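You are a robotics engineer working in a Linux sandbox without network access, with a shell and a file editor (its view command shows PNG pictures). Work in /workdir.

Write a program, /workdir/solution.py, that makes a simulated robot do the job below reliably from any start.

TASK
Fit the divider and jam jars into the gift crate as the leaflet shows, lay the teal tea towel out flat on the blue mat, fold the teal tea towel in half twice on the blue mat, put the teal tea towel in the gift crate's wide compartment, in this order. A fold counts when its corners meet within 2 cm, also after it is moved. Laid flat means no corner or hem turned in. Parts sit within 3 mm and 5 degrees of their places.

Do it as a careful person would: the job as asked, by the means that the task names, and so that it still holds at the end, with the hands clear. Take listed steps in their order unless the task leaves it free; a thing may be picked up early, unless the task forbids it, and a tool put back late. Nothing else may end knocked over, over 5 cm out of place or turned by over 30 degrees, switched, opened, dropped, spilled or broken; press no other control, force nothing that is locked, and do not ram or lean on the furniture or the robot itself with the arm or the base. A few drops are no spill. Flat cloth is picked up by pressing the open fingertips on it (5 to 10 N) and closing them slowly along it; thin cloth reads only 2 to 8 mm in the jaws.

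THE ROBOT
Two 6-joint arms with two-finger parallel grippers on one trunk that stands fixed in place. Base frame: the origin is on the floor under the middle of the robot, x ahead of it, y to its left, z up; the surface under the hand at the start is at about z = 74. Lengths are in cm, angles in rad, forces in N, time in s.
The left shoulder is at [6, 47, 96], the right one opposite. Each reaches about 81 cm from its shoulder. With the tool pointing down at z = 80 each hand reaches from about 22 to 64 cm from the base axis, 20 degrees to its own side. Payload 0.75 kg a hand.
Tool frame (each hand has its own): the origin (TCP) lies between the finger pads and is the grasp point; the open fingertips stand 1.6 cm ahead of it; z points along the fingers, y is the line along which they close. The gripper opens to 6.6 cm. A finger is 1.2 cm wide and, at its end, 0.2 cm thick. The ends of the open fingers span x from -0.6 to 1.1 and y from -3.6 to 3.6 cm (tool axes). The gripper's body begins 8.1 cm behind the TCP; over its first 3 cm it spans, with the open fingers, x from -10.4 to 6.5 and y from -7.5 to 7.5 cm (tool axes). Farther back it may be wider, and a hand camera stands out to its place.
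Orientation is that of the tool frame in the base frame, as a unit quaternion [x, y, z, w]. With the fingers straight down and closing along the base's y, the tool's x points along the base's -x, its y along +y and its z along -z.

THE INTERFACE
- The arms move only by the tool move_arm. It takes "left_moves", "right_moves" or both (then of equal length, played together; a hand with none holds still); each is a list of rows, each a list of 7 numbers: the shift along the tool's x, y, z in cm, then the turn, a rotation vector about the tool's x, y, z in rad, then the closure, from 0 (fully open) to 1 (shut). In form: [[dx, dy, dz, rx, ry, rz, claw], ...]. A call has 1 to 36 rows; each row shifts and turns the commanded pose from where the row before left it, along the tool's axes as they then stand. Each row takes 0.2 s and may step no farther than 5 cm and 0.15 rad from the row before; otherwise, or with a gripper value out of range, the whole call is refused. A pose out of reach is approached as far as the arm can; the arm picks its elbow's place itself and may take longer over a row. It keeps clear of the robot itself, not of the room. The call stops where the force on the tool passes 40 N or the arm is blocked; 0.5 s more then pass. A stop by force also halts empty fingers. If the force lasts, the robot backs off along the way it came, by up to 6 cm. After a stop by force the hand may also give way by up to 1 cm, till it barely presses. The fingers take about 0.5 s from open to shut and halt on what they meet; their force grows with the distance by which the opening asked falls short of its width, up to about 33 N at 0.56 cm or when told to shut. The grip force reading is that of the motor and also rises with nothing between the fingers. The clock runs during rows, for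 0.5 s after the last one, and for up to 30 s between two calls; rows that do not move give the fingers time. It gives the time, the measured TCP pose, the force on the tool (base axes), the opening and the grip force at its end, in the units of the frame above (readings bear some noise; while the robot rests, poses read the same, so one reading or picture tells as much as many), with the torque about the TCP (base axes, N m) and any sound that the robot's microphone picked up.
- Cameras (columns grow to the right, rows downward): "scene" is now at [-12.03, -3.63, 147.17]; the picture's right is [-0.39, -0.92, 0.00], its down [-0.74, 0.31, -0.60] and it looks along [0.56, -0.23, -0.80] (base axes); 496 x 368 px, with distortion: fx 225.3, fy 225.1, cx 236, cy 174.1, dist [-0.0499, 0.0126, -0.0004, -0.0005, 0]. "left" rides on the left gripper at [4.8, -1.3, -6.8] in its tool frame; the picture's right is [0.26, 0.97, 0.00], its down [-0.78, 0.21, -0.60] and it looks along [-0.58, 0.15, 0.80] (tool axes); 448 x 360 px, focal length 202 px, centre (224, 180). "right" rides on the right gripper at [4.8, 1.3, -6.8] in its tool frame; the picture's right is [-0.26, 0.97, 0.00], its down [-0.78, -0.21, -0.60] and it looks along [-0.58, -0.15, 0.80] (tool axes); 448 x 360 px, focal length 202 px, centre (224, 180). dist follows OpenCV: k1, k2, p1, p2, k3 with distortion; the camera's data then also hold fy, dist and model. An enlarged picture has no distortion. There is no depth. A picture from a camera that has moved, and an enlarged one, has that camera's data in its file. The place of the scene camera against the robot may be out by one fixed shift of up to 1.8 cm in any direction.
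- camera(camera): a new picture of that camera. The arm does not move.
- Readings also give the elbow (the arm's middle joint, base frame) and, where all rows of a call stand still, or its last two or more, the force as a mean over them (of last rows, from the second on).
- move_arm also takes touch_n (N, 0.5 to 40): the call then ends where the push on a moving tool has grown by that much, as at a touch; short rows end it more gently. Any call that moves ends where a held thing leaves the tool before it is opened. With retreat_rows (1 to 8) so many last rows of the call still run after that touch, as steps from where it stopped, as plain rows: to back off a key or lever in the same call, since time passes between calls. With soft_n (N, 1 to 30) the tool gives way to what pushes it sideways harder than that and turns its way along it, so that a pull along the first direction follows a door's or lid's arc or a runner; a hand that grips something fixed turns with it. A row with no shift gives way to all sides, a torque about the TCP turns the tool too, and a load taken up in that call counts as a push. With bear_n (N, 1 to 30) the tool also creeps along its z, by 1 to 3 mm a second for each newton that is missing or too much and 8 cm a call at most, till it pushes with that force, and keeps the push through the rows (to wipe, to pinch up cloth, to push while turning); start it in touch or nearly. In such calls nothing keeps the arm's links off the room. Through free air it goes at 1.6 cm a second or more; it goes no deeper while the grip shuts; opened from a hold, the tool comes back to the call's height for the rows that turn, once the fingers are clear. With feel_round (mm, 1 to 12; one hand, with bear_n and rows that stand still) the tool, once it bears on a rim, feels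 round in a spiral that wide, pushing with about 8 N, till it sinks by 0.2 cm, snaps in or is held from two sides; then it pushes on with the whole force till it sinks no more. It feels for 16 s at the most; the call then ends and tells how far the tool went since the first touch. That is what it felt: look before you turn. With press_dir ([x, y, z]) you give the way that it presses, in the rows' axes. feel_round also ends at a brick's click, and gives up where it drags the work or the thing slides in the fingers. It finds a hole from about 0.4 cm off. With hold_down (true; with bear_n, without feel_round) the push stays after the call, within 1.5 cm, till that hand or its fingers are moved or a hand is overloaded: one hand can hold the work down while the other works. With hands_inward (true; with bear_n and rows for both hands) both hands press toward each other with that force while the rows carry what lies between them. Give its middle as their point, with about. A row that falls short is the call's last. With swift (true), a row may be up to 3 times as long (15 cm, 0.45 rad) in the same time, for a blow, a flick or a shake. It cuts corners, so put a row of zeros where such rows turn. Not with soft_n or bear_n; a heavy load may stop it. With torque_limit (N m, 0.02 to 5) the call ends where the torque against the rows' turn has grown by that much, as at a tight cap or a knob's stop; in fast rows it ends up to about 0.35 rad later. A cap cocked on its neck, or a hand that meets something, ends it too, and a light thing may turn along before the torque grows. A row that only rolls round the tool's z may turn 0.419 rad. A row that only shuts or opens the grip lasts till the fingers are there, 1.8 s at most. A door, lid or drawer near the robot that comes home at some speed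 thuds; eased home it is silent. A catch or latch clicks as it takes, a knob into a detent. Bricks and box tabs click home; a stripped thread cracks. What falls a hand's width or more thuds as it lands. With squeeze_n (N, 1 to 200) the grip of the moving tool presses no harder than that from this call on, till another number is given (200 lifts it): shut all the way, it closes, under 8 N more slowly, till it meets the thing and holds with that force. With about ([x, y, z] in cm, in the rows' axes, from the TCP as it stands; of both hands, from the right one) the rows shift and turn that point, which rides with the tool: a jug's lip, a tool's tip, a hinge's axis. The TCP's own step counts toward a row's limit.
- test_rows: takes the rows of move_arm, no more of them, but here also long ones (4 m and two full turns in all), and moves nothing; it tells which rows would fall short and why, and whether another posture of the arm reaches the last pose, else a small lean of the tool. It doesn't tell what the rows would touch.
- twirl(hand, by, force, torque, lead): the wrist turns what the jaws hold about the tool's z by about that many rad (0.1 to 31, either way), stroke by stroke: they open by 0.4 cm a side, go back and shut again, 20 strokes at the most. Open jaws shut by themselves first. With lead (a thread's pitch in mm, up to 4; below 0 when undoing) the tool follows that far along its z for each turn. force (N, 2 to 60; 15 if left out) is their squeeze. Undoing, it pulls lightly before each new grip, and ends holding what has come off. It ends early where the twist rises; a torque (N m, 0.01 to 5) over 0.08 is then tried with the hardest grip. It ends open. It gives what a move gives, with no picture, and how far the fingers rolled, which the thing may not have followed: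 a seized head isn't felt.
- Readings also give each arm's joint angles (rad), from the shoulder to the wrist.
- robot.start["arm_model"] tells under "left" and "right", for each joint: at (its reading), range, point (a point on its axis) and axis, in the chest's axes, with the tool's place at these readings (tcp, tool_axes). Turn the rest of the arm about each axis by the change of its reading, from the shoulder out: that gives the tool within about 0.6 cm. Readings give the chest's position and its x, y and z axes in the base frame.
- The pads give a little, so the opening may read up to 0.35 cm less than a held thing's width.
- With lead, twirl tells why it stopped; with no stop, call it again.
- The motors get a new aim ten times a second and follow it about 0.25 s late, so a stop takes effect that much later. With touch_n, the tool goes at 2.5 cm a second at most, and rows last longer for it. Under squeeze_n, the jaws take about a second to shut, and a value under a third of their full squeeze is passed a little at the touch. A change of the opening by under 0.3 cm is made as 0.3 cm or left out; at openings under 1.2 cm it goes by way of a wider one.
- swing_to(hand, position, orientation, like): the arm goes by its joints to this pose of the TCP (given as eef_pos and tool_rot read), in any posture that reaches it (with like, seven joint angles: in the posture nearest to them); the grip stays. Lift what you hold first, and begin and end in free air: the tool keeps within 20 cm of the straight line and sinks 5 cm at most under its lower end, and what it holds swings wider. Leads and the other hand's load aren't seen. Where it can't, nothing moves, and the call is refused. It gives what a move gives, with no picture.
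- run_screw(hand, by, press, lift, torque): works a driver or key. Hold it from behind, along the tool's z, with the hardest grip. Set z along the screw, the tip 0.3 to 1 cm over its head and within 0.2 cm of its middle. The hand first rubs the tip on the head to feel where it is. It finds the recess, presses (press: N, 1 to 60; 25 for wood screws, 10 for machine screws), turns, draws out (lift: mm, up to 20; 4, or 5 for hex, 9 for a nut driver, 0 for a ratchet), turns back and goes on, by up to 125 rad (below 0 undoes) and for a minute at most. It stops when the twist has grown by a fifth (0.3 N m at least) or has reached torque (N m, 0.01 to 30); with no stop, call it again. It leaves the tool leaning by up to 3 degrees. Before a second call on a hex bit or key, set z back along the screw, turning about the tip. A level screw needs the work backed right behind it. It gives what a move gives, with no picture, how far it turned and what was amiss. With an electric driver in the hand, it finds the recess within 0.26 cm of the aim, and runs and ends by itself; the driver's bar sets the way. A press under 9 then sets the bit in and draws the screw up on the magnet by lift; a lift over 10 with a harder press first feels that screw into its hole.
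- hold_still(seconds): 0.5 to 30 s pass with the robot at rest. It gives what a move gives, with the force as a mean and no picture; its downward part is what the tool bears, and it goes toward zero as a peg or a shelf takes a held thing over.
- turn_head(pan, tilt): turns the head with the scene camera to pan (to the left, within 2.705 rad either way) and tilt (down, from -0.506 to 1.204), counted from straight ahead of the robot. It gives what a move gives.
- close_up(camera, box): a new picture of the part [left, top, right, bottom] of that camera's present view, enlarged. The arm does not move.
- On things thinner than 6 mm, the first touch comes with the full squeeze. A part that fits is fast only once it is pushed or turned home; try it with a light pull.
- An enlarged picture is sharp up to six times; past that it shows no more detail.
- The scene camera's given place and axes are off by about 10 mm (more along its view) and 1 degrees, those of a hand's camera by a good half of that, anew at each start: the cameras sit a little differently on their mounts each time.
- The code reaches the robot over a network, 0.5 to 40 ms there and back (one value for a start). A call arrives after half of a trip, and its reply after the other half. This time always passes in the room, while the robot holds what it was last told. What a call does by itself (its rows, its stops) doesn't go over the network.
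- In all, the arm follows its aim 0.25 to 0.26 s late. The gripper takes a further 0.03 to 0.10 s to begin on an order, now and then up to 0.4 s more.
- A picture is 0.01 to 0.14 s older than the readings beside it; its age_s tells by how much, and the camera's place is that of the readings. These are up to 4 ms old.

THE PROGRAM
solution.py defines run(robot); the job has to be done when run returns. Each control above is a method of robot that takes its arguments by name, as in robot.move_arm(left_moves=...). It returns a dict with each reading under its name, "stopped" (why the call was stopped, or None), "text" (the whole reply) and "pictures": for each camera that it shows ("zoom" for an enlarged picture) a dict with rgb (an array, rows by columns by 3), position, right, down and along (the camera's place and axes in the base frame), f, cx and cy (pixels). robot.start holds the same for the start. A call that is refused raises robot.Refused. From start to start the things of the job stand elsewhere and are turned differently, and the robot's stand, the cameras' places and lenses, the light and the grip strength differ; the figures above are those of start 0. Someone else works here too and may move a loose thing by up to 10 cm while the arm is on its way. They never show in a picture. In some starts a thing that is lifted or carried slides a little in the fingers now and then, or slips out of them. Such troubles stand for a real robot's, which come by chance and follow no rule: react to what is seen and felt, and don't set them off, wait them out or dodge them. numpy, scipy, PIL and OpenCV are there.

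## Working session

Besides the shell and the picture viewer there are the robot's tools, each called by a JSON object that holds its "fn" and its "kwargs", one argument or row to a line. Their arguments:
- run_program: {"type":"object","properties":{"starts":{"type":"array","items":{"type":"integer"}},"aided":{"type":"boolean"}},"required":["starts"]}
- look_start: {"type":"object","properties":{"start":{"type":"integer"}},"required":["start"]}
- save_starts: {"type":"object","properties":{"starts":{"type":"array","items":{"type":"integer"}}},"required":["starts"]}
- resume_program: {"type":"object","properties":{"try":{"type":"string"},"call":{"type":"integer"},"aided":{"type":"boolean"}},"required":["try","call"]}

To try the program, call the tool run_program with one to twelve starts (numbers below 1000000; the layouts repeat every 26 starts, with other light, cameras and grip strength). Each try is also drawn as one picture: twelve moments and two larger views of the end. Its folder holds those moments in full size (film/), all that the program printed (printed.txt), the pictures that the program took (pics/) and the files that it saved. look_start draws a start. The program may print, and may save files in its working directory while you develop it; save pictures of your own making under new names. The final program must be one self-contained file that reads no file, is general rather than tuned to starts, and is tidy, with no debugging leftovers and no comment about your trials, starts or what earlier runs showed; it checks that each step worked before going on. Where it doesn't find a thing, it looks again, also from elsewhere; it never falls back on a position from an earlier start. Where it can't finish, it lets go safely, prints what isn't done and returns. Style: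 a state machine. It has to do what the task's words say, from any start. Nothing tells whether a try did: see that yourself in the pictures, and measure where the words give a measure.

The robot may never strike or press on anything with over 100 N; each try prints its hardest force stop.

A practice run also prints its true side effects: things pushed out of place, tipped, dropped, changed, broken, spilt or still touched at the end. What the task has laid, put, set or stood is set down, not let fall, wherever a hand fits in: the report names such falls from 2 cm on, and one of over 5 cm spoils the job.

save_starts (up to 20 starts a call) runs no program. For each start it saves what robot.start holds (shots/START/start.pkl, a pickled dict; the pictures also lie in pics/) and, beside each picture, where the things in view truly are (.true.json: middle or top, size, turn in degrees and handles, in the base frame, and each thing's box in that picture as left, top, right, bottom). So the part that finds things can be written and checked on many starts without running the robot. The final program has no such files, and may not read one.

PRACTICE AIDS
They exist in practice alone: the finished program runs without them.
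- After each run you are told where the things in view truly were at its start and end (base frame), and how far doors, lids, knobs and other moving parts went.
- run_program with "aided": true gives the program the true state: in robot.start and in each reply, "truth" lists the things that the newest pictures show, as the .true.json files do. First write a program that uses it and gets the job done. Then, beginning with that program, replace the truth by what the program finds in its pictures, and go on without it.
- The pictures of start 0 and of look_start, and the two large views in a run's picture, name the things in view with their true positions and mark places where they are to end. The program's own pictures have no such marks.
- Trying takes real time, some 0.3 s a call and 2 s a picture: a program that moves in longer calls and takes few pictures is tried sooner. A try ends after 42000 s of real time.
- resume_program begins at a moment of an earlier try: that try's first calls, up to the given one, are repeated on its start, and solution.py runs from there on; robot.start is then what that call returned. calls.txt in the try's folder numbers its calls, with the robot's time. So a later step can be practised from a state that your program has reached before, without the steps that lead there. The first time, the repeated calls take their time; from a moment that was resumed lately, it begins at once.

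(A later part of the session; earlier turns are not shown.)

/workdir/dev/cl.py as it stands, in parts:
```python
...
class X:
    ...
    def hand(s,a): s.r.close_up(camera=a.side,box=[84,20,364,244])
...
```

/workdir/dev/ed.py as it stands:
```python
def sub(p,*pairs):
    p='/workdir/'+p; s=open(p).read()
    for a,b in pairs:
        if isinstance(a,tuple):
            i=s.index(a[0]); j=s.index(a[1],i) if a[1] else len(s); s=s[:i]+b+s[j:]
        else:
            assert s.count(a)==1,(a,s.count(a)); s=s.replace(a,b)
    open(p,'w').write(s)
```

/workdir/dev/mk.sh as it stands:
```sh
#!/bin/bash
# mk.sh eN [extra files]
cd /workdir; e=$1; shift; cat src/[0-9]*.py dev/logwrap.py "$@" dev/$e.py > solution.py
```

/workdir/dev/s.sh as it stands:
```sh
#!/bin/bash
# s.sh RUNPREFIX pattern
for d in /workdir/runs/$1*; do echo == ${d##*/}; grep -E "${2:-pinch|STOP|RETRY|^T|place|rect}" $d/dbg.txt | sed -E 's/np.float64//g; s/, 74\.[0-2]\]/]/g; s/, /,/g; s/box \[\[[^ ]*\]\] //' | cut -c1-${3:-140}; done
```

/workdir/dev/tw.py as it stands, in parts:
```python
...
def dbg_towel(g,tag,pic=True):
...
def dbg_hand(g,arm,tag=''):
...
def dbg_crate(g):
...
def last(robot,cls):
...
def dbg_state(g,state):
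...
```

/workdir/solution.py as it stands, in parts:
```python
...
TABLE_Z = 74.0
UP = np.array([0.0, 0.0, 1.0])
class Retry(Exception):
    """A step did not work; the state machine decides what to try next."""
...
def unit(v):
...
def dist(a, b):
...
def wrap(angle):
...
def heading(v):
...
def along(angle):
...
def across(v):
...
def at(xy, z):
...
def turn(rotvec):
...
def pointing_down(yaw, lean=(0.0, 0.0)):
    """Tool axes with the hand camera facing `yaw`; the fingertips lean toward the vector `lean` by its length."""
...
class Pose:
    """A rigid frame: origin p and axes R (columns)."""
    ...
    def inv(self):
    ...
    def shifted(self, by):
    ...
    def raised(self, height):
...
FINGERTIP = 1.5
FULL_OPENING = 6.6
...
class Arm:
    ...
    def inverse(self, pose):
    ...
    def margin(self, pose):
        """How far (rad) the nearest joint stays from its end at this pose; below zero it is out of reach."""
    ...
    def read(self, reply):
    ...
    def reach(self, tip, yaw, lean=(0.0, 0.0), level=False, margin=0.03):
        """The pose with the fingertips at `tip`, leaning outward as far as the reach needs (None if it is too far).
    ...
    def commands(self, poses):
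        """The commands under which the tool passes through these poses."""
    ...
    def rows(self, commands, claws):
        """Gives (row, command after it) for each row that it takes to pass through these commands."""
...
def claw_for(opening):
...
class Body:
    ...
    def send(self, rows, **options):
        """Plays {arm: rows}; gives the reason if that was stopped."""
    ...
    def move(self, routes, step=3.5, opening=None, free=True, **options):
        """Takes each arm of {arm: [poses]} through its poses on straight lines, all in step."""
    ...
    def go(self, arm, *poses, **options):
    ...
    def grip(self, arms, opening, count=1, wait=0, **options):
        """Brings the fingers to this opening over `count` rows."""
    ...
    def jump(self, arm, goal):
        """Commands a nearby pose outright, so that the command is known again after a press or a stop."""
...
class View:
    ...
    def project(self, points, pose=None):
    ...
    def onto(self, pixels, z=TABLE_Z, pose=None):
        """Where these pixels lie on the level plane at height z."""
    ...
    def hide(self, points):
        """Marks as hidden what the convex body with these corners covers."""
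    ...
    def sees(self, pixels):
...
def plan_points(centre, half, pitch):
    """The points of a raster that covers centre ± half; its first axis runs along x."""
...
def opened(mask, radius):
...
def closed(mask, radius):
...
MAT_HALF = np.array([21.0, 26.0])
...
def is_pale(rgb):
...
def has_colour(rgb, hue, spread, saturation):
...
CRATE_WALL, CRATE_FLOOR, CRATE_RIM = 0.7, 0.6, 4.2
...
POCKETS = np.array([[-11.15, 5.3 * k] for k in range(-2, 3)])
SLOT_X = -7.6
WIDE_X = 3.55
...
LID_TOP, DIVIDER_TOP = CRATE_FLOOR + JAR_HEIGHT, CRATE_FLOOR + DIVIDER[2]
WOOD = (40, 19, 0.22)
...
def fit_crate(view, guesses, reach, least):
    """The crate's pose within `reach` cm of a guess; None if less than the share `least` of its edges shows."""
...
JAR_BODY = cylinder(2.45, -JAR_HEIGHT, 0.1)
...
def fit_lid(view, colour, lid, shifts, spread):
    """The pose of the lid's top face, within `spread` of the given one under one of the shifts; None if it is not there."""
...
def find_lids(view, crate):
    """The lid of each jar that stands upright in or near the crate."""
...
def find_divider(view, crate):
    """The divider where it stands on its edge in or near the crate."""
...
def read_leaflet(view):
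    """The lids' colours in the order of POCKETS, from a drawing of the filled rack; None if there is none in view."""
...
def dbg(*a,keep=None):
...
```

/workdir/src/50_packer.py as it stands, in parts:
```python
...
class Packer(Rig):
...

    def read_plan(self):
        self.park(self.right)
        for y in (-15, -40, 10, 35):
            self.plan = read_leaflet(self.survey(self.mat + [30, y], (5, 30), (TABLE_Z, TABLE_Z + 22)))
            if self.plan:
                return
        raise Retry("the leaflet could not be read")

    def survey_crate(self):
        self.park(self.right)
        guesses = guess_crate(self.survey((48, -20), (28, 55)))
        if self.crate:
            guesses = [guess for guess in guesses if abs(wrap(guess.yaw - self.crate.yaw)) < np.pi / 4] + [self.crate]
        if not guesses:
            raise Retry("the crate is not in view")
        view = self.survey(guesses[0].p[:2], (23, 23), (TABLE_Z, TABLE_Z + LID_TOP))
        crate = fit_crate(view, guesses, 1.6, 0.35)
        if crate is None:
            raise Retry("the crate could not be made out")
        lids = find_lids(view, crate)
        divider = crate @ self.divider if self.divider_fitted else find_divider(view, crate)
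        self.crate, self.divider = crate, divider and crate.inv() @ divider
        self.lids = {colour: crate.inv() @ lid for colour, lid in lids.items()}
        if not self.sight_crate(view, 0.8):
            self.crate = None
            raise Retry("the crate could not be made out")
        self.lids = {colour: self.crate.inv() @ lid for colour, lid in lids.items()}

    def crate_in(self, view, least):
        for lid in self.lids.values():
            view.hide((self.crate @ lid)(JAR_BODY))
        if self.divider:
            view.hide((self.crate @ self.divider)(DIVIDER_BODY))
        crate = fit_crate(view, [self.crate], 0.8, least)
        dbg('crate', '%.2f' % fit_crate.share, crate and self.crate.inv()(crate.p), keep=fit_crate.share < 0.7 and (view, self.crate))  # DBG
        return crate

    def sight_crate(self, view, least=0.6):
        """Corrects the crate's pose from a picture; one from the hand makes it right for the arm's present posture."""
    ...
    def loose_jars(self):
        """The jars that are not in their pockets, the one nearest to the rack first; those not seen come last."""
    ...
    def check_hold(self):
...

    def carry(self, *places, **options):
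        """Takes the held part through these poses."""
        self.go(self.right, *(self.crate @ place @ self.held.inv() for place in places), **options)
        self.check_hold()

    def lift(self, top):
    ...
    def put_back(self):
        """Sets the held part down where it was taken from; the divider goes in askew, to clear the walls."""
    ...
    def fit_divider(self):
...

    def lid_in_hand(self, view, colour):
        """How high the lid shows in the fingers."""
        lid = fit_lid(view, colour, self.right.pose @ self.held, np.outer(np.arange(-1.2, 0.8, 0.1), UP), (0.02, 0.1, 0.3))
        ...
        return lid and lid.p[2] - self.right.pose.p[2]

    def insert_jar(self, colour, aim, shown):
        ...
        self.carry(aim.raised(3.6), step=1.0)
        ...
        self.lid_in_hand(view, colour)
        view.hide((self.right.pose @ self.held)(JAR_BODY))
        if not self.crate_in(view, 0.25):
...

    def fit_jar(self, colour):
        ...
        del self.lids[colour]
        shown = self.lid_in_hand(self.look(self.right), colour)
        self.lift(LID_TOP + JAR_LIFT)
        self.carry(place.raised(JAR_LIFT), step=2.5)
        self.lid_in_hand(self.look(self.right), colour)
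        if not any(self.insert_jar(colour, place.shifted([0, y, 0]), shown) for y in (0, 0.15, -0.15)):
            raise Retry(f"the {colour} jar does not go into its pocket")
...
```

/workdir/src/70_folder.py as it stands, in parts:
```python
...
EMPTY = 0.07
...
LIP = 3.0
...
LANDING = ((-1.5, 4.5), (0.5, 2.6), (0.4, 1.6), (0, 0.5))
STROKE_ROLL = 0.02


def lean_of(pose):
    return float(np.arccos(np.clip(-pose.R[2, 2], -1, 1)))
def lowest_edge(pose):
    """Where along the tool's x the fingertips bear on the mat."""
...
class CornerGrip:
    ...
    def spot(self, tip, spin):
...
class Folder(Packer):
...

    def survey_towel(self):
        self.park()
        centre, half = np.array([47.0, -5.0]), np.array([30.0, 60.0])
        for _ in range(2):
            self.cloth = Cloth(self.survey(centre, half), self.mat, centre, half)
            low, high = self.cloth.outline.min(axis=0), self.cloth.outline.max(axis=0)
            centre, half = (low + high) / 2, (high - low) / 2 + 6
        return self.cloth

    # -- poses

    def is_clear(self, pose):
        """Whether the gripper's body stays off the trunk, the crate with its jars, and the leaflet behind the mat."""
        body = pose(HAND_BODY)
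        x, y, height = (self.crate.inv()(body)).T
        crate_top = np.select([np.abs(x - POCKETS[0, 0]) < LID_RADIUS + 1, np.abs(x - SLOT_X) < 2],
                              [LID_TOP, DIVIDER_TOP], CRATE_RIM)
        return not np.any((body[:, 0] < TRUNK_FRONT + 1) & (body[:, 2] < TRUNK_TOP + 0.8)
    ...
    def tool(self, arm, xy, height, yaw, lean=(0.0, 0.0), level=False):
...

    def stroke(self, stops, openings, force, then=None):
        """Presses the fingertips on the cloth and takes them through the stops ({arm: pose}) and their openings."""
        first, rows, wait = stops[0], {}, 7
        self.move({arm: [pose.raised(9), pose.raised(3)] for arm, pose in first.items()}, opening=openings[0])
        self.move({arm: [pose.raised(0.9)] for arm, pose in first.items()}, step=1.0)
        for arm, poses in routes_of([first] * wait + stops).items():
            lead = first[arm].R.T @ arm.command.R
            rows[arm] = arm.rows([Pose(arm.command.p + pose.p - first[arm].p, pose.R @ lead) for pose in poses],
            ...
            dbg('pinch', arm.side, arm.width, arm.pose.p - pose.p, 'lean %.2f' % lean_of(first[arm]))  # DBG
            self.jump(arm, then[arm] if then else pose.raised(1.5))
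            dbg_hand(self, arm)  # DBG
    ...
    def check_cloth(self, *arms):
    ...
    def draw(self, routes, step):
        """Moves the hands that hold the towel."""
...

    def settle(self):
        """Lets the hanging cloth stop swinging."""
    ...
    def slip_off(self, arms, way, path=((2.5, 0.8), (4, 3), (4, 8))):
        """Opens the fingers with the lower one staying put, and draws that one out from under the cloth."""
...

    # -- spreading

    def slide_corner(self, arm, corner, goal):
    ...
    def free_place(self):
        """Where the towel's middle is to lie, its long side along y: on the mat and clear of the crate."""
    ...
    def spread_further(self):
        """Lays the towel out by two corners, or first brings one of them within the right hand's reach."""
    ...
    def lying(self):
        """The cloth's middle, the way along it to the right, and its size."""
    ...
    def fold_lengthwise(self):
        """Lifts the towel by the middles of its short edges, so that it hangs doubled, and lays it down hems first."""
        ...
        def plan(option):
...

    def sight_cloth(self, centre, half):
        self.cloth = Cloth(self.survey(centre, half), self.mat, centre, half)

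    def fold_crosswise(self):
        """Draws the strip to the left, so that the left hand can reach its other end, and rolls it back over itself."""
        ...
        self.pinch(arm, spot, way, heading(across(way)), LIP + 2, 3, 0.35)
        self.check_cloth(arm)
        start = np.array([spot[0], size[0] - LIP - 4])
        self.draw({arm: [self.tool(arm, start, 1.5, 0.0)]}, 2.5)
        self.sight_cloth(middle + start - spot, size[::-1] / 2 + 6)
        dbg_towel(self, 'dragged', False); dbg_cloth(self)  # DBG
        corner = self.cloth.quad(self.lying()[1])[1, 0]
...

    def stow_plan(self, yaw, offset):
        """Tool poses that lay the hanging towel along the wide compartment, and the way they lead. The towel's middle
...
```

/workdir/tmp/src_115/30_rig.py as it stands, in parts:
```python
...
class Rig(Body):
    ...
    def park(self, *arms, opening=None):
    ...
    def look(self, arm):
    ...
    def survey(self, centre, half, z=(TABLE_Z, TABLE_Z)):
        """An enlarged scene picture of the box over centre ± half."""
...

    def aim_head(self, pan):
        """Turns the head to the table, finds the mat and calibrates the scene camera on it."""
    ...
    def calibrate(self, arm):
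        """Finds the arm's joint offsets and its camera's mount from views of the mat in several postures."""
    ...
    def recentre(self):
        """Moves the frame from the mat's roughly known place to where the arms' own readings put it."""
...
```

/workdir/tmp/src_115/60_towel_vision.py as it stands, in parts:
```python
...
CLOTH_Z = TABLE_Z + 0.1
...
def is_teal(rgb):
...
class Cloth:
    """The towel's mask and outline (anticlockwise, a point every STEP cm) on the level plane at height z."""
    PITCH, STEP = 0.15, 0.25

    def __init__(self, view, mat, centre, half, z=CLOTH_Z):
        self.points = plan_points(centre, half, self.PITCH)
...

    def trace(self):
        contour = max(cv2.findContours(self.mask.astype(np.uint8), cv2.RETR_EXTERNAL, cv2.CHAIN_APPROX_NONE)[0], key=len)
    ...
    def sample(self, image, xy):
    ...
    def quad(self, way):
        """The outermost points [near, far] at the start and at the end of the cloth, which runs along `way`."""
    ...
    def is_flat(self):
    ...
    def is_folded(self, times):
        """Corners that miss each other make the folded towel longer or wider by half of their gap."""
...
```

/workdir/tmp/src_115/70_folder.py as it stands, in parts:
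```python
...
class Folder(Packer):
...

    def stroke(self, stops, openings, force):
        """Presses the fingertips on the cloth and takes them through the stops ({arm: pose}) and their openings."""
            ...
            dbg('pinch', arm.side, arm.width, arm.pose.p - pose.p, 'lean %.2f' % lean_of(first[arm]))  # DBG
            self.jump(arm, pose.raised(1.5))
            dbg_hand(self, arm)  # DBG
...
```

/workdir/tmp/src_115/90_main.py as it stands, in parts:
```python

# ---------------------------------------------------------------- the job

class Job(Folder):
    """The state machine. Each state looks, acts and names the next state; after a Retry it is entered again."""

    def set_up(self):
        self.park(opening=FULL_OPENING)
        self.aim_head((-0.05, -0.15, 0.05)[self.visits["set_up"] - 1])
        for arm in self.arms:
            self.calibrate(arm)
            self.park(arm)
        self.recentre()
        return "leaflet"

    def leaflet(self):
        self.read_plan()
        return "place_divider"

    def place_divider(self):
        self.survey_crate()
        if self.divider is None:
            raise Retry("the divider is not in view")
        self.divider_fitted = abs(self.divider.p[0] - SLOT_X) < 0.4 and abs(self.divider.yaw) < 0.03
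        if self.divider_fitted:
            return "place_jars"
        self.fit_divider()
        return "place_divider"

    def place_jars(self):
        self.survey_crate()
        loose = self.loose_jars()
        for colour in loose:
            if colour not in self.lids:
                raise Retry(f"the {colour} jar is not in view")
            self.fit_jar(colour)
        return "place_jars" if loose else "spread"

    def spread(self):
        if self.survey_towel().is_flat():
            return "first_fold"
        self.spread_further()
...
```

```bash
cd /workdir && cp -r src tmp/src_166 && python3 - <<'EOF'
exec(open('/workdir/dev/ed.py').read())
sub('src/70_folder.py',
("def stroke(self, stops, openings, force, then=None):","def stroke(self, stops, openings, force):"),
("self.jump(arm, then[arm] if then else pose.raised(1.5))","self.jump(arm, pose.raised(1.5))"),
("STROKE_ROLL = 0.02\n","""STROKE_ROLL = 0.02
INSET = 6.0
SCOOP = ((-1.5, 1, 0.25, 6), (-1.5, -0.2, 0.25, 6), (0.8, -0.2, 0.25, 6), (3, 2, 0.3, 6), (3.2, 0.4, 0.3, 6), (3, 0.3, 0.8, 4.5))
"""),
(("    def stow_plan(self, yaw, offset):",None),'''    def stow_plan(self, offset):
        """Tool poses that lay the hanging towel along the wide compartment, and the way they lead. The towel's middle
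        hangs `offset` cm toward the tool's yaw from the fingers."""
        arm, plans = self.right, []
        for side, facing in itertools.product((-1, 1), repeat=2):
            way = side * self.crate.R[:2, 1]
            try:
                poses = [self.tool(arm, self.crate([WIDE_X - facing * offset, side * y, 0]), CRATE_FLOOR + height,
                                   heading(facing * self.crate.R[:2, 0]), -trail * way) for y, height, trail in (
                    (-14, 30, 0), (-14, 23, 0), (-11, 19, 0), (-9, 17, 0), (-2, 9.5, 0.1), (5, 3, 0.2), (7, 1.2, 0.2))]
            except Retry:
                continue
            plans.append((abs(arm.inverse(poses[0])[5]) + 2 * (side == facing), poses, way))
        if not plans:
            raise Retry("the wide compartment is out of reach")
        return min(plans, key=lambda plan: plan[0])[1:]

    def blade(self, arm, xy, height, inward, roll, width):
        """The pose, rolled back from `inward`, that has the lower fingertip at this place."""
        tip = at(xy, CLOTH_Z + height) + at(inward * np.cos(roll), np.sin(roll)) * width / 2
        yaw = heading(across(inward) * np.sign(across(inward)[0]))
        for lean in np.arange(0, 0.5, 0.02):
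            R = turn(np.cross(at(inward, 0), UP) * roll) @ pointing_down(yaw, lean * along(yaw))
            pose = Pose(tip - FINGERTIP * R[:, 2], R)
            if arm.margin(pose) > 0.04 and arm.inverse(pose)[2] > 0.9:
                return pose.raised(-lowest_edge(pose) * R[2, 0])
        raise Retry("the towel is out of reach")

    def take_hems(self, far, inward, aside):
        """Scoops the right hand's lower finger under all layers of the open end, next to the crease at the corner `far`,
        where they stand highest. While the left hand pins the towel, it slides `aside` along that end and shuts."""
        arm = self.right

        def pose(aside, depth, height, roll, width):
            return self.blade(arm, far + depth * inward + aside * across(inward), height, inward, roll, width)

        def sweep(*keys):
            keys = [*np.concatenate([np.linspace(a, b, 7)[1:] for a, b in zip(keys, keys[1:])]), keys[-1]]
            self.send({arm: arm.rows(arm.commands([pose(*key) for key in keys]), [claw_for(key[-1]) for key in keys])})

        scoop, bite = [(1.5, *key) for key in SCOOP], (aside, 3.7, 0.3, 0.8, 4.5)
        pin = self.blade(self.left, far + 8.5 * inward + 2.5 * across(inward), 0.1, -inward, 0.8, 0)
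        first, clear = pose(*scoop[0]), pin.shifted(at(8 * inward, 9))
        self.go(arm, first.raised(8), first.raised(2), opening=scoop[0][-1])
        self.check_unmoved()
        self.go(arm, first, step=1.0)
        sweep(*scoop)
        dbg_hand(self, arm)  # DBG
        self.go(self.left, clear, pin.raised(2.5), opening=0)
        self.go(self.left, pin, step=0.5, free=False)
        sweep(*np.linspace(scoop[-1], (aside, *SCOOP[-1]), 3), bite)
        sweep(bite, (aside, 3.7, 0.6, 0.8, 0))
        dbg('pinch', arm.width); dbg_hand(self, arm); dbg_towel(self, 'held', False)  # DBG
        self.go(self.left, pin.raised(2), clear, step=1.5)
        self.park(self.left)
        self.check_cloth(arm)

    def stow(self):
        arm, way = self.right, self.lying()[1]
        near, far = self.cloth.quad(way)[1]
        (hang, *lay), onward = self.stow_plan(dist(near, far) / 2 - INSET - 0.7)
        self.take_hems(far, -way, dist(near, far) - INSET)
        lift = [self.tool(arm, arm.tip[:2] - back * way, height, heading(across(way)))
                for back, height in ((0, 4), (3, 12), (10, 22), (10, 30))]
        self.lift_end(arm, lift[:2], near, way)
        self.draw({arm: [*lift[2:], hang]}, 1.5)
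        self.settle()
        self.draw({arm: lay}, 1.2)
        dbg_towel(self, 'down'); dbg_hand(self, arm)  # DBG
        self.slip_off([arm], onward)
'''),
("    def settle(self):",'''    def lift_end(self, arm, poses, corner, outward):
        """Lifts the gripped end of the folded towel; if a layer of its free corner stays on the mat, it is laid back."""
        start = arm.pose
        self.draw({arm: poses}, 1.5)
        patch = corner + plan_points((1.8, 2.5), (1, 1.5), 0.2) @ [-outward, along(0)]
        share = self.teal_at(patch).mean()
        dbg('  behind %.2f' % share); dbg_towel(self, 'lifted', False); dbg_hand(self, arm)  # DBG
        if share > 0.3:
            self.draw({arm: [*poses[-2::-1], start]}, 1.0)
            self.slip_off([arm], outward)
            raise Retry("the fingers missed a layer of the towel")

    def settle(self):'''),
("    # -- spreading\n",'''    def put_cloth_down(self):
        """Lowers whatever cloth the hands still hold onto the mat, and opens them."""
        arms, place = [arm for arm in self.arms if EMPTY < arm.width < 1.2], self.free_place()
        if arms:
            spots = {arm: np.clip(arm.tip[:2], place - (13, 15), place + (0, 22)) for arm in arms}
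            self.move({arm: [arm.reach(at(xy, z), arm.yaw) or arm.pose for z in (arm.tip[2] + 1, CLOTH_Z + 1.2)]
                       for arm, xy in spots.items()}, step=1.5)
            self.grip(arms, 4, count=5)

    # -- spreading
'''),
("    # -- poses\n",'''    def teal_at(self, points):
        """Which points of a raster on the mat show teal."""
        low, high = points.min(axis=(0, 1)), points.max(axis=(0, 1))
        view = self.survey((low + high) / 2, np.maximum((high - low) / 2, 12))
        return is_teal(view.sample(cv2.GaussianBlur(view.rgb, (0, 0), 0.7), view.project(at(points, CLOTH_Z))))

    def check_unmoved(self):
        outside = ndimage.distance_transform_edt(~self.cloth.mask) * Cloth.PITCH > 0.8
        strayed = np.sum(opened(self.teal_at(self.cloth.points), 2) & outside) * Cloth.PITCH ** 2
        dbg('  strayed %.1f' % strayed)  # DBG
        if strayed > 8:
            raise Retry("the towel is not where it was")

    # -- poses
'''),
("""opening=openings[0])
""","""opening=openings[0])
        if not any(EMPTY < arm.width < 1.2 for arm in self.arms):
            self.check_unmoved()
"""),
(("    def survey_towel(self):","    def teal_at"),'''    def survey_towel(self):
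        self.park()
        centre, half = np.array([47.0, -5.0]), np.array([30.0, 60.0])
        self.cloth = self.search(lambda view: find_cloth(view, self.mat, centre, half), centre, half)
        if self.cloth is None:
            raise Retry("the towel is not in view")
        low, high = self.cloth.outline.min(axis=0), self.cloth.outline.max(axis=0)
        self.sight_cloth((low + high) / 2, (high - low) / 2 + 6)
        return self.cloth

    def sight_cloth(self, centre, half):
        cloth = find_cloth(self.survey(centre, half), self.mat, centre, half)
        if cloth is None:
            raise Retry("the towel is not where it was")
        self.cloth = cloth

'''),
("""    def sight_cloth(self, centre, half):
        self.cloth = Cloth(self.survey(centre, half), self.mat, centre, half)

""",""),
("""        self.check_cloth(arm)
        start = np.array([spot[0], size[0] - LIP - 4])
        self.draw({arm: [self.tool(arm, start, 1.5, 0.0)]}, 2.5)
""","""        self.check_cloth(arm)
        self.lift_end(arm, [self.tool(arm, spot + back * way, z, heading(across(way))) for back, z in ((1, 4), (5, 7))], near, -way)
        start = np.array([spot[0], size[0] - LIP - 4])
        self.draw({arm: [self.tool(arm, spot, 2, 0.0), self.tool(arm, start, 1.5, 0.0)]}, 2.5)
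"""),
)
sub('src/60_towel_vision.py',
(("    def __init__(self, view, mat, centre, half, z=CLOTH_Z):","    def trace(self):"),'''    def __init__(self, points, top, mask):
        self.points, self.mask = points, mask
        self.top = top  # DBG
        self.tealness = (top[..., 1] - top[..., 0]) / (top[..., 1] + 1)
        self.outline = self.trace()

'''),
('''(anticlockwise, a point every STEP cm) on the level plane at height z."""''','''(anticlockwise, a point every STEP cm) on a raster of the table top."""'''),
)
open('src/60_towel_vision.py','a').write('''

def find_cloth(view, mat, centre, half):
    """The towel within centre ± half: its teal checks, with the white between and around them."""
    pitch = Cloth.PITCH
    points = plan_points(centre, half, pitch)
    pixels = view.project(at(points, CLOTH_Z))
    seen, top = view.sees(pixels), view.sample(cv2.GaussianBlur(view.rgb, (0, 0), 0.7), pixels)
    teal = opened(is_teal(top) & seen, 2)
    if not teal.any():
        return None
    beyond = np.max(np.abs(view.onto(pixels) - mat) - MAT_HALF, axis=-1)
    on_mat, on_table = (beyond < -0.3) & seen, (beyond > 0.3) & seen
    near = ndimage.distance_transform_edt(~teal) * pitch < np.where(on_mat, 2.8, 1.7)
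    near &= ~has_colour(top, *WOOD[:2], 0.35)
    bare = (on_table & ~near & is_pale(top)).astype(np.float32)
    table, weight = (cv2.blur(image, (80, 80)) for image in (top[..., 1] * bare, bare))
    mask = closed(teal | near & (top[..., 1] * weight > 1.14 * table), 1.5 / pitch)
    if np.any(on_mat & ~near):
        blueness = (top[..., 2] - top[..., 1]) / (top[..., 2] + top[..., 1] + 1)
        limit = (np.median(blueness[on_mat & ~near]) + np.median(blueness[mask])) / 2
        mask = np.where(on_mat, near & (blueness < limit), mask & (blueness < limit))
    mask = closed(mask, 2) | closed(mask, 2.5 / pitch) & on_table
    labels, count = ndimage.label(opened(ndimage.binary_fill_holes(mask), 2))
    mask = labels == np.argmax(np.bincount(labels[teal], minlength=count + 2)[1:]) + 1
    return Cloth(points, top, mask) if mask.sum() * pitch ** 2 > 10 else None
''')
sub('src/30_rig.py',
("    def aim_head(self, pan):",'''    def look_over(self, arm, xy):
        """A picture of the table around this place from high in the hand, which is then parked again."""
        way, far = unit(xy - arm.shoulder[:2]), dist(xy, arm.shoulder[:2])
        out = np.clip(far - 8, 25, 45)
        self.go(arm, arm.reach(at(arm.shoulder[:2] + out * way, TABLE_Z + 25), heading(way),
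                               way * np.interp(far - out, [8, 25], [-0.25, 0])), opening=FULL_OPENING)
        view = self.look(arm)
        self.park(arm)
        return view

    def search(self, find, centre, half, z=(TABLE_Z, TABLE_Z)):
        """What `find` makes of a picture of this box from the head or, if that is nothing, of one from either hand."""
        found = find(self.survey(centre, half, z))
        for arm in (self.right, self.left):
            found = found or find(self.look_over(arm, centre))
        return found

    def aim_head(self, pan):'''))
sub('src/50_packer.py',
(("    def read_plan(self):","    def crate_in(self"),'''    def read_plan(self):
        self.park(self.right)
        for y in (-15, -40, 10, 35):
            self.plan = self.plan or read_leaflet(self.survey(self.mat + [30, y], (5, 30), (TABLE_Z, TABLE_Z + 22)))
        self.plan = self.plan or self.search(read_leaflet, self.mat + [30, -15], (5, 45), (TABLE_Z, TABLE_Z + 22))
        if not self.plan:
            raise Retry("the leaflet could not be read")

    def survey_crate(self):
        """Finds the crate and its parts; what the head cannot make out is looked for from the hand."""
        self.park(self.right)
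        guesses = self.search(guess_crate, np.array([48, -20]), (28, 55))
        if self.crate:
            guesses = [guess for guess in guesses if abs(wrap(guess.yaw - self.crate.yaw)) < np.pi / 4] + [self.crate]
        if not guesses:
            raise Retry("the crate is not in view")
        view = self.survey(guesses[0].p[:2], (23, 23), (TABLE_Z, TABLE_Z + LID_TOP))
        crate = fit_crate(view, guesses, 1.6, 0.35) or fit_crate(self.look_over(self.right, guesses[0].p[:2]), guesses, 1.6, 0.35)
        if crate is None:
            raise Retry("the crate could not be made out")
        lids = find_lids(view, crate)
        divider = crate @ self.divider if self.divider_fitted else find_divider(view, crate)
        if divider is None or len(lids) < len(POCKETS):
            dbg('crate second look', divider, list(lids), keep=(view, crate))  # DBG
            other = self.look_over(self.right, crate.p[:2])
            lids, divider = find_lids(other, crate) | lids, divider or find_divider(other, crate)
        self.crate, self.divider = crate, divider and crate.inv() @ divider
        self.lids = {colour: crate.inv() @ lid for colour, lid in lids.items()}
        if not self.sight_crate(view, 0.8) and not self.sight_crate(self.look_over(self.right, crate.p[:2]), 0.7):
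            self.crate = None
            raise Retry("the crate could not be made out")
        self.lids = {colour: self.crate.inv() @ lid for colour, lid in lids.items()}

'''),
('''        self.go(self.right, *(self.crate @ place @ self.held.inv() for place in places), **options)
        self.check_hold()
''','''        stopped = self.go(self.right, *(self.crate @ place @ self.held.inv() for place in places), step=step, free=free)
        self.check_hold()
        if stopped and free:
            raise Retry("a part met something on its way")
'''),
("def carry(self, *places, **options):","def carry(self, *places, step, free=True):"),
(("    def lid_in_hand(self","        view.hide((self.right.pose @ self.held)(JAR_BODY))"),'''    def lid_offset(self, view, colour):
        """How much higher than reckoned the held lid shows in the hand's picture."""
        reckoned = self.right.pose @ self.held
        lid = fit_lid(view, colour, reckoned, np.outer(np.arange(-1.6, 0.8, 0.1), UP), (0.02, 0.1, 0.3))
        dbg('held', lid and (self.right.pose.inv() @ lid).p, '%.2f' % fit_lid.share, keep=lid is None and (view, self.crate))  # DBG
        return lid and lid.p[2] - reckoned.p[2]

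    def follow_slide(self, colour, offset):
        """Looks whether the jar has slid down in the fingers since its lid had this offset, and allows for that."""
        view = self.look(self.right)
        now = self.lid_offset(view, colour)
        if None not in (now, offset) and now < offset - 0.35:
            dbg('SLIDE %.2f' % (now - offset))  # DBG
            self.held = self.held @ Pose((now - offset) * UP)
        return view

    def insert_jar(self, colour, aim, offset):
        """Lowers the jar onto its pocket and presses lightly; if it stays on the rim it is lifted again."""
        self.carry(aim.raised(3.6), step=1.0)
        view = self.follow_slide(colour, offset)
'''),
("shown = self.lid_in_hand(self.look(self.right), colour)","offset = self.lid_offset(self.look(self.right), colour)"),
("        self.lid_in_hand(self.look(self.right), colour)\n","        self.follow_slide(colour, offset)\n"),
("place.shifted([0, y, 0]), shown)","place.shifted([0, y, 0]), offset)"),
)
open('src/90_main.py','w').write('''

# ---------------------------------------------------------------- the job

STEPS = ("fit the divider", "fit the jars", "lay the towel out flat", "fold the towel", "fold the towel again",
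         "put the towel in the crate")

# state: (how often it may be entered, the state that follows when it runs into trouble)
STATES = {"set_up": (3, "set_up"),
          "leaflet": (3, "leaflet"),
          "check_crate": (24, "check_crate"),
          "place_divider": (8, "check_crate"),
          "place_jars": (12, "check_crate"),
          "check_towel": (24, "check_towel"),
          "spread": (6, "check_towel"),
          "first_fold": (3, "check_towel"),
          "second_fold": (4, "check_towel"),
          "put_away": (4, "check_towel")}


class Job(Folder):
    """The state machine. The checking states look at what has been done so far and name the step that is due."""

    def __init__(self, robot):
        super().__init__(robot)
        self.visits, self.done = dict.fromkeys(STATES, 0), 0

    def due(self, done, state):
        self.done = done
        return state

    def set_up(self):
        self.park(opening=FULL_OPENING)
        self.aim_head((-0.05, -0.15, 0.05)[self.visits["set_up"] - 1])
        for arm in self.arms:
            self.calibrate(arm)
            self.park(arm)
        self.recentre()
        return "leaflet"

    def leaflet(self):
        self.read_plan()
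        return "check_crate"

    def check_crate(self):
        self.survey_crate()
        if self.divider is None:
            raise Retry("the divider is not in view")
        self.divider_fitted = abs(self.divider.p[0] - SLOT_X) < 0.4 and abs(self.divider.yaw) < 0.03
        if not self.divider_fitted:
            return self.due(0, "place_divider")
        if self.loose_jars():
            return self.due(1, "place_jars")
        return self.due(2, "check_towel")

    def place_divider(self):
        self.fit_divider()
        return "check_crate"

    def place_jars(self):
        for colour in self.loose_jars():
            if colour not in self.lids:
                raise Retry(f"the {colour} jar is not in view")
            self.fit_jar(colour)
        return "check_crate"

    def check_towel(self):
        cloth = self.survey_towel()
        if self.done >= 4 and cloth.is_folded(2):
            return self.due(5, "put_away")
        if self.done >= 3 and cloth.is_folded(1):
            return self.due(4, "second_fold")
        if cloth.is_flat():
            return self.due(3, "first_fold")
        if self.done >= 3: return None  # DBG
        return self.due(2, "spread")

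    def spread(self):
        self.spread_further()
        return "check_towel"

    def first_fold(self):
        self.fold_lengthwise()
        return "check_towel"

    def second_fold(self):
        self.fold_crosswise()
        return "check_towel"

    def put_away(self):
        self.survey_crate()
        self.stow()
        self.park()
        dbg_crate(self)  # DBG
        return self.due(6, None)

    def let_go_safely(self):
        if self.held:
            self.put_back()
        elif self.done >= 2:
            self.put_cloth_down()

    def work(self):
        state = "set_up"
        state = getattr(self, 'first_state', state)  # DBG
        while state and self.visits[state] < STATES[state][0]:
            dbg_state(self, state)  # DBG
            self.visits[state] += 1
            try:
                state = getattr(self, state)()
            except (Retry, self.robot.Refused) as trouble:
                print(f"{state}: {trouble}")
                dbg('RETRY', state, trouble)  # DBG
                self.let_go_safely()
                state = STATES[state][1]
        self.park(opening=FULL_OPENING)
        print("Not done: " + ", ".join(STEPS[self.done:]) if self.done < len(STEPS) else "Done.")


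def run(robot):
    Job(robot).work()
''')
EOF
bash dev/mk.sh full dev/tw.py && python3 -c "
import ast;ast.parse(open('/workdir/solution.py').read())"; grep -n "seen\|\.area" src/70_folder.py; cat dev/off.py; cat dev/tv.py dev/hv.py
```

```text
"""offline: exec this, then g=load(run,tag)"""
import os,glob
os.makedirs('/workdir/tmp/off',exist_ok=True); os.chdir('/workdir/tmp/off')
exec(''.join(open(f).read() for f in sorted(glob.glob('/workdir/src/[0-9]*.py'))+['/workdir/dev/logwrap.py','/workdir/dev/tw.py']))
def load(run,tag):
    s,extra=_pk.load(open(f'/workdir/runs/{run}/snap_{tag}.pkl','rb')); g=_live(s); g.__class__=Job; g.arms=(g.left,g.right); return g
"""tv.py RUNPREFIX [cols] [scale]: plan views kept by see()"""
exec(open('/workdir/dev/rp.py').read())
ims=[]
for run in sorted(glob.glob('/workdir/runs/%s_*'%sys.argv[1]),key=lambda r:int(r.split('start')[1].split('_')[0])):
    for tag,k in kept(run):
        if 'rect' not in tag: continue
        top,p0,out,oc=k; px=lambda p:((np.array(p)[...,:2]-p0)/.15)[...,::-1]
        im=dots(top,px(out),(255,0,0),0)
        if oc is not None:
            for c,col in zip(oc,((255,0,0),(255,255,0),(0,255,0),(255,0,255))): im=dots(im,px(c),col,2)
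        im=np.ascontiguousarray(im[::-1,::-1]); cv2.putText(im,run.split('start')[1],(3,14),0,.5,(0,0,0),2); ims.append(im)
if len(sys.argv)>4: ims=eval('ims[%s]'%sys.argv[4])
sheet(ims,int(sys.argv[2]) if len(sys.argv)>2 else 4,float(sys.argv[3]) if len(sys.argv)>3 else .8)
"""hv.py RUNPREFIX [cols] [scale] [slice]: pictures kept by dbg_hand"""
exec(open('/workdir/dev/rp.py').read())
ims=[]
for run in sorted(glob.glob('/workdir/runs/%s*'%sys.argv[1])):
    row=[]
    for tag,k in kept(run):
        if 'hand' not in tag: continue
        im=np.ascontiguousarray(np.hstack(k)); cv2.putText(im,run.split('start')[1]+' %d'%len(row)+tag[6:],(3,14),0,.5,(0,0,255),2); row.append(im)
    ims+=eval('row[%s]'%sys.argv[4]) if len(sys.argv)>4 else row
sheet(ims,int(sys.argv[2]) if len(sys.argv)>2 else 3,float(sys.argv[3]) if len(sys.argv)>3 else .7)
```

```bash
cd /workdir && python3 - <<'EOF'
exec(open('/workdir/dev/ed.py').read())
sub('src/60_towel_vision.py',("self.points, self.mask = points, mask","self.points, self.mask, self.teal = points, mask, is_teal(top)"))
sub('src/70_folder.py',("distance_transform_edt(~self.cloth.mask)","distance_transform_edt(~self.cloth.mask & ~self.cloth.teal)"))
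open('dev/res.py','w').write('''def run(robot):
    g,g.first_state=last(robot,Job); g.visits=dict.fromkeys(STATES,0)
    d={'spread':2,'first_fold':3,'second_fold':4,'put_away':5}
    if g.first_state in d: g.done,g.first_state=d[g.first_state],'check_towel'
    elif not hasattr(g,'done'): g.done=0
    g.work()
''')
EOF
bash dev/mk.sh res dev/tw.py; echo "115_start9 330" > tmp/run
```

```text
(no output)
```

{"fn": "resume_program", "kwargs": {
  "try": "115_start9",
  "call": 330,
  "aided": true
}}

```text
start 9: the program ran to its end; ended at 567 s after 65 calls; force stops 0; side effects: none; picture: runs/167_start9/film.png
truly, at the start (base frame, cm): crate divider middle [49.2, -46.9, 77.0], turned 24.0 degrees; strawberry jam jar middle [58.2, -38.0, 78.0], turned 24.0 degrees; quince jam jar middle [50.5, -36.7, 78.0], turned 24.0 degrees; gooseberry jam jar middle [61.8, -46.2, 78.0], turned 24.0 degrees; rhubarb jam jar middle [57.6, -52.8, 78.0], turned 24.0 degrees; blackberry jam jar middle [54.1, -44.8, 78.0], turned 24.0 degrees; teal tea towel middle [41.4, 19.9, 75.4], its own corners [[53.7, 6.3, 74.1], [62.3, 21.1, 74.1], [22.2, 16.3, 74.1], [31.5, 7.5, 74.1]], 37% lying open; blue mat top [45.0, -7.0, 74.0], turned -90.0 degrees; gift crate's wide compartment top [54.8, -44.5, 74.6], turned 24.0 degrees; gift crate middle [51.5, -45.9, 76.1], turned 24.0 degrees
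truly, at the end (base frame, cm): crate divider middle [44.5, -49.1, 77.0], turned 24.0 degrees; strawberry jam jar middle [45.5, -60.1, 78.0], turned 24.0 degrees; quince jam jar middle [43.3, -55.5, 78.0], turned 28.0 degrees; gooseberry jam jar middle [41.2, -50.6, 78.0], turned 24.0 degrees; rhubarb jam jar middle [39.1, -45.6, 78.0], turned 24.0 degrees; blackberry jam jar middle [36.8, -40.9, 78.0], turned 27.0 degrees; teal tea towel middle [54.2, -44.8, 75.1], its own corners [[52.1, -57.6, 75.2], [52.2, -58.2, 75.0], [52.2, -57.6, 74.8], [52.0, -57.5, 74.7]], 26% lying open; blue mat top [45.0, -7.0, 74.0], turned -90.0 degrees; gift crate's wide compartment top [54.6, -44.5, 74.6], turned 24.0 degrees; gift crate middle [51.4, -46.0, 76.1], turned 24.0 degrees
Done.
```

```bash
cd /workdir && bash dev/s.sh 167 'STATE|RETRY|STOP|pinch|behind|strayed|edges|^T' 190
```

```text
== 167_start9
STATE check_towel 0
T 3 see w 2.48 2.48 top 75.6 open 0.5 [[29.7,18.8],[29.8,18.7,74.3],[30.1,-26.6,74.3],[30.1,-26.7]] gaps [0.2,0.2]
  edges [16.7 16.9] [45.2 45.2] 0.7
STATE second_fold 3
  strayed 0.0
pinch left 0.7 [0.25 0.47 0.47] lean 0.07
  behind 0.00
T 12 lifted w 0.28 2.48 top 82.6 open 0.44 [[29.9,10.5,80.5],[30.0,10.3,82.6],[29.9,-25.8,74.3],[29.9,-25.9]] gaps [2.1,0.2]
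T 16 dragged w 0.28 2.48 top 76.8 open 0.5 [[30.6,39.7],[30.8,39.7,75.0],[29.6,-5.7,74.3],[29.6,-5.8]] gaps [0.9,0.2]
T 18 rolled w 0.28 2.48 top 79.8 open 0.27 [[29.6,-2.2,77.7],[29.5,-2.9,78.8],[29.6,-5.5,74.3],[29.6,-5.6]] gaps [1.3,0.2,5.0,5.2,4.7,5.4]
T 20 rolled w 0.28 2.48 top 80.0 open 0.26 [[29.5,-3.8,77.8],[29.3,-4.4,78.9],[29.6,-5.5,74.3],[29.6,-5.6]] gaps [1.3,0.2,4.1,4.7,3.9,5.0]
T 22 down w 0.28 2.48 top 76.6 open 0.26 [[29.6,-4.1,74.7],[29.7,-5.8,75.7],[29.6,-5.3,74.3],[29.6,-5.5]] gaps [2.0,0.3,1.5,1.5,1.3,1.6]
STATE check_towel 26
T 29 see w 2.52 2.48 top 75.6 open 0.27 [[29.2,-4.9,74.6],[29.1,-5.7,74.4],[29.5,-4.8,74.3],[29.5,-4.9]] gaps [0.8,0.2,0.6,1.0,0.4,0.9]
  edges [16.4 16.9] [22.4 22.6] 0.4
STATE put_away 29
  strayed 0.0
pinch 0.42
T 44 held w 0.0 0.42 top 77.5 open 0.25 [[29.3,-4.5,76.5],[29.4,-5.3,76.2],[29.6,-4.6,75.4],[30.0,-5.0,74.3]] gaps [0.9,1.2,2.4,1.1,1.1,2.0]
  behind 0.00
T 48 lifted w 0.0 0.35 top 89.9 open 0.16 [[29.0,1.1,88.8],[28.9,1.0,89.3],[29.2,0.4,88.2],[29.9,-1.9,86.6]] gaps [0.5,2.9,3.8,1.3,0.9,4.1]
T 54 hang w 0.0 0.35 top 108.1 open 0.07 [[41.5,-34.1,107.3],[41.6,-34.3,108.0],[41.9,-34.5,106.8],[42.5,-36.1,105.5]] gaps [0.7,2.1,2.9,1.3,0.8,3.2]
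T 56 down w 0.0 0.42 top 80.0 open 0.23 [[50.9,-54.6,79.5],[51.3,-55.6,79.6],[51.6,-55.6,78.4],[52.2,-56.4,77.0]] gaps [1.1,1.7,3.3,1.2,1.6,2.9]
T 62 stowed w 0.0 2.55 top 77.4 open 0.26 [[52.1,-57.6,75.2],[52.2,-58.2,75.0],[52.2,-57.6,74.8],[52.0,-57.5,74.7]] gaps [0.6,0.2,0.5,0.6,0.4,0.8]
T local [[-3.9,-11.0,1.2],[-4.0,-11.6,1.0],[-3.8,-11.0,0.8],[-3.9,-10.9,0.7],[10.7,11.9,1.9],[-5.0,11.3,1.5],[-4.0,-11.6,1.0],[12.2,-10.3,0.9]]
```

```bash
cd /workdir && bash dev/mk.sh full dev/tw.py
```

```text
(no output)
```

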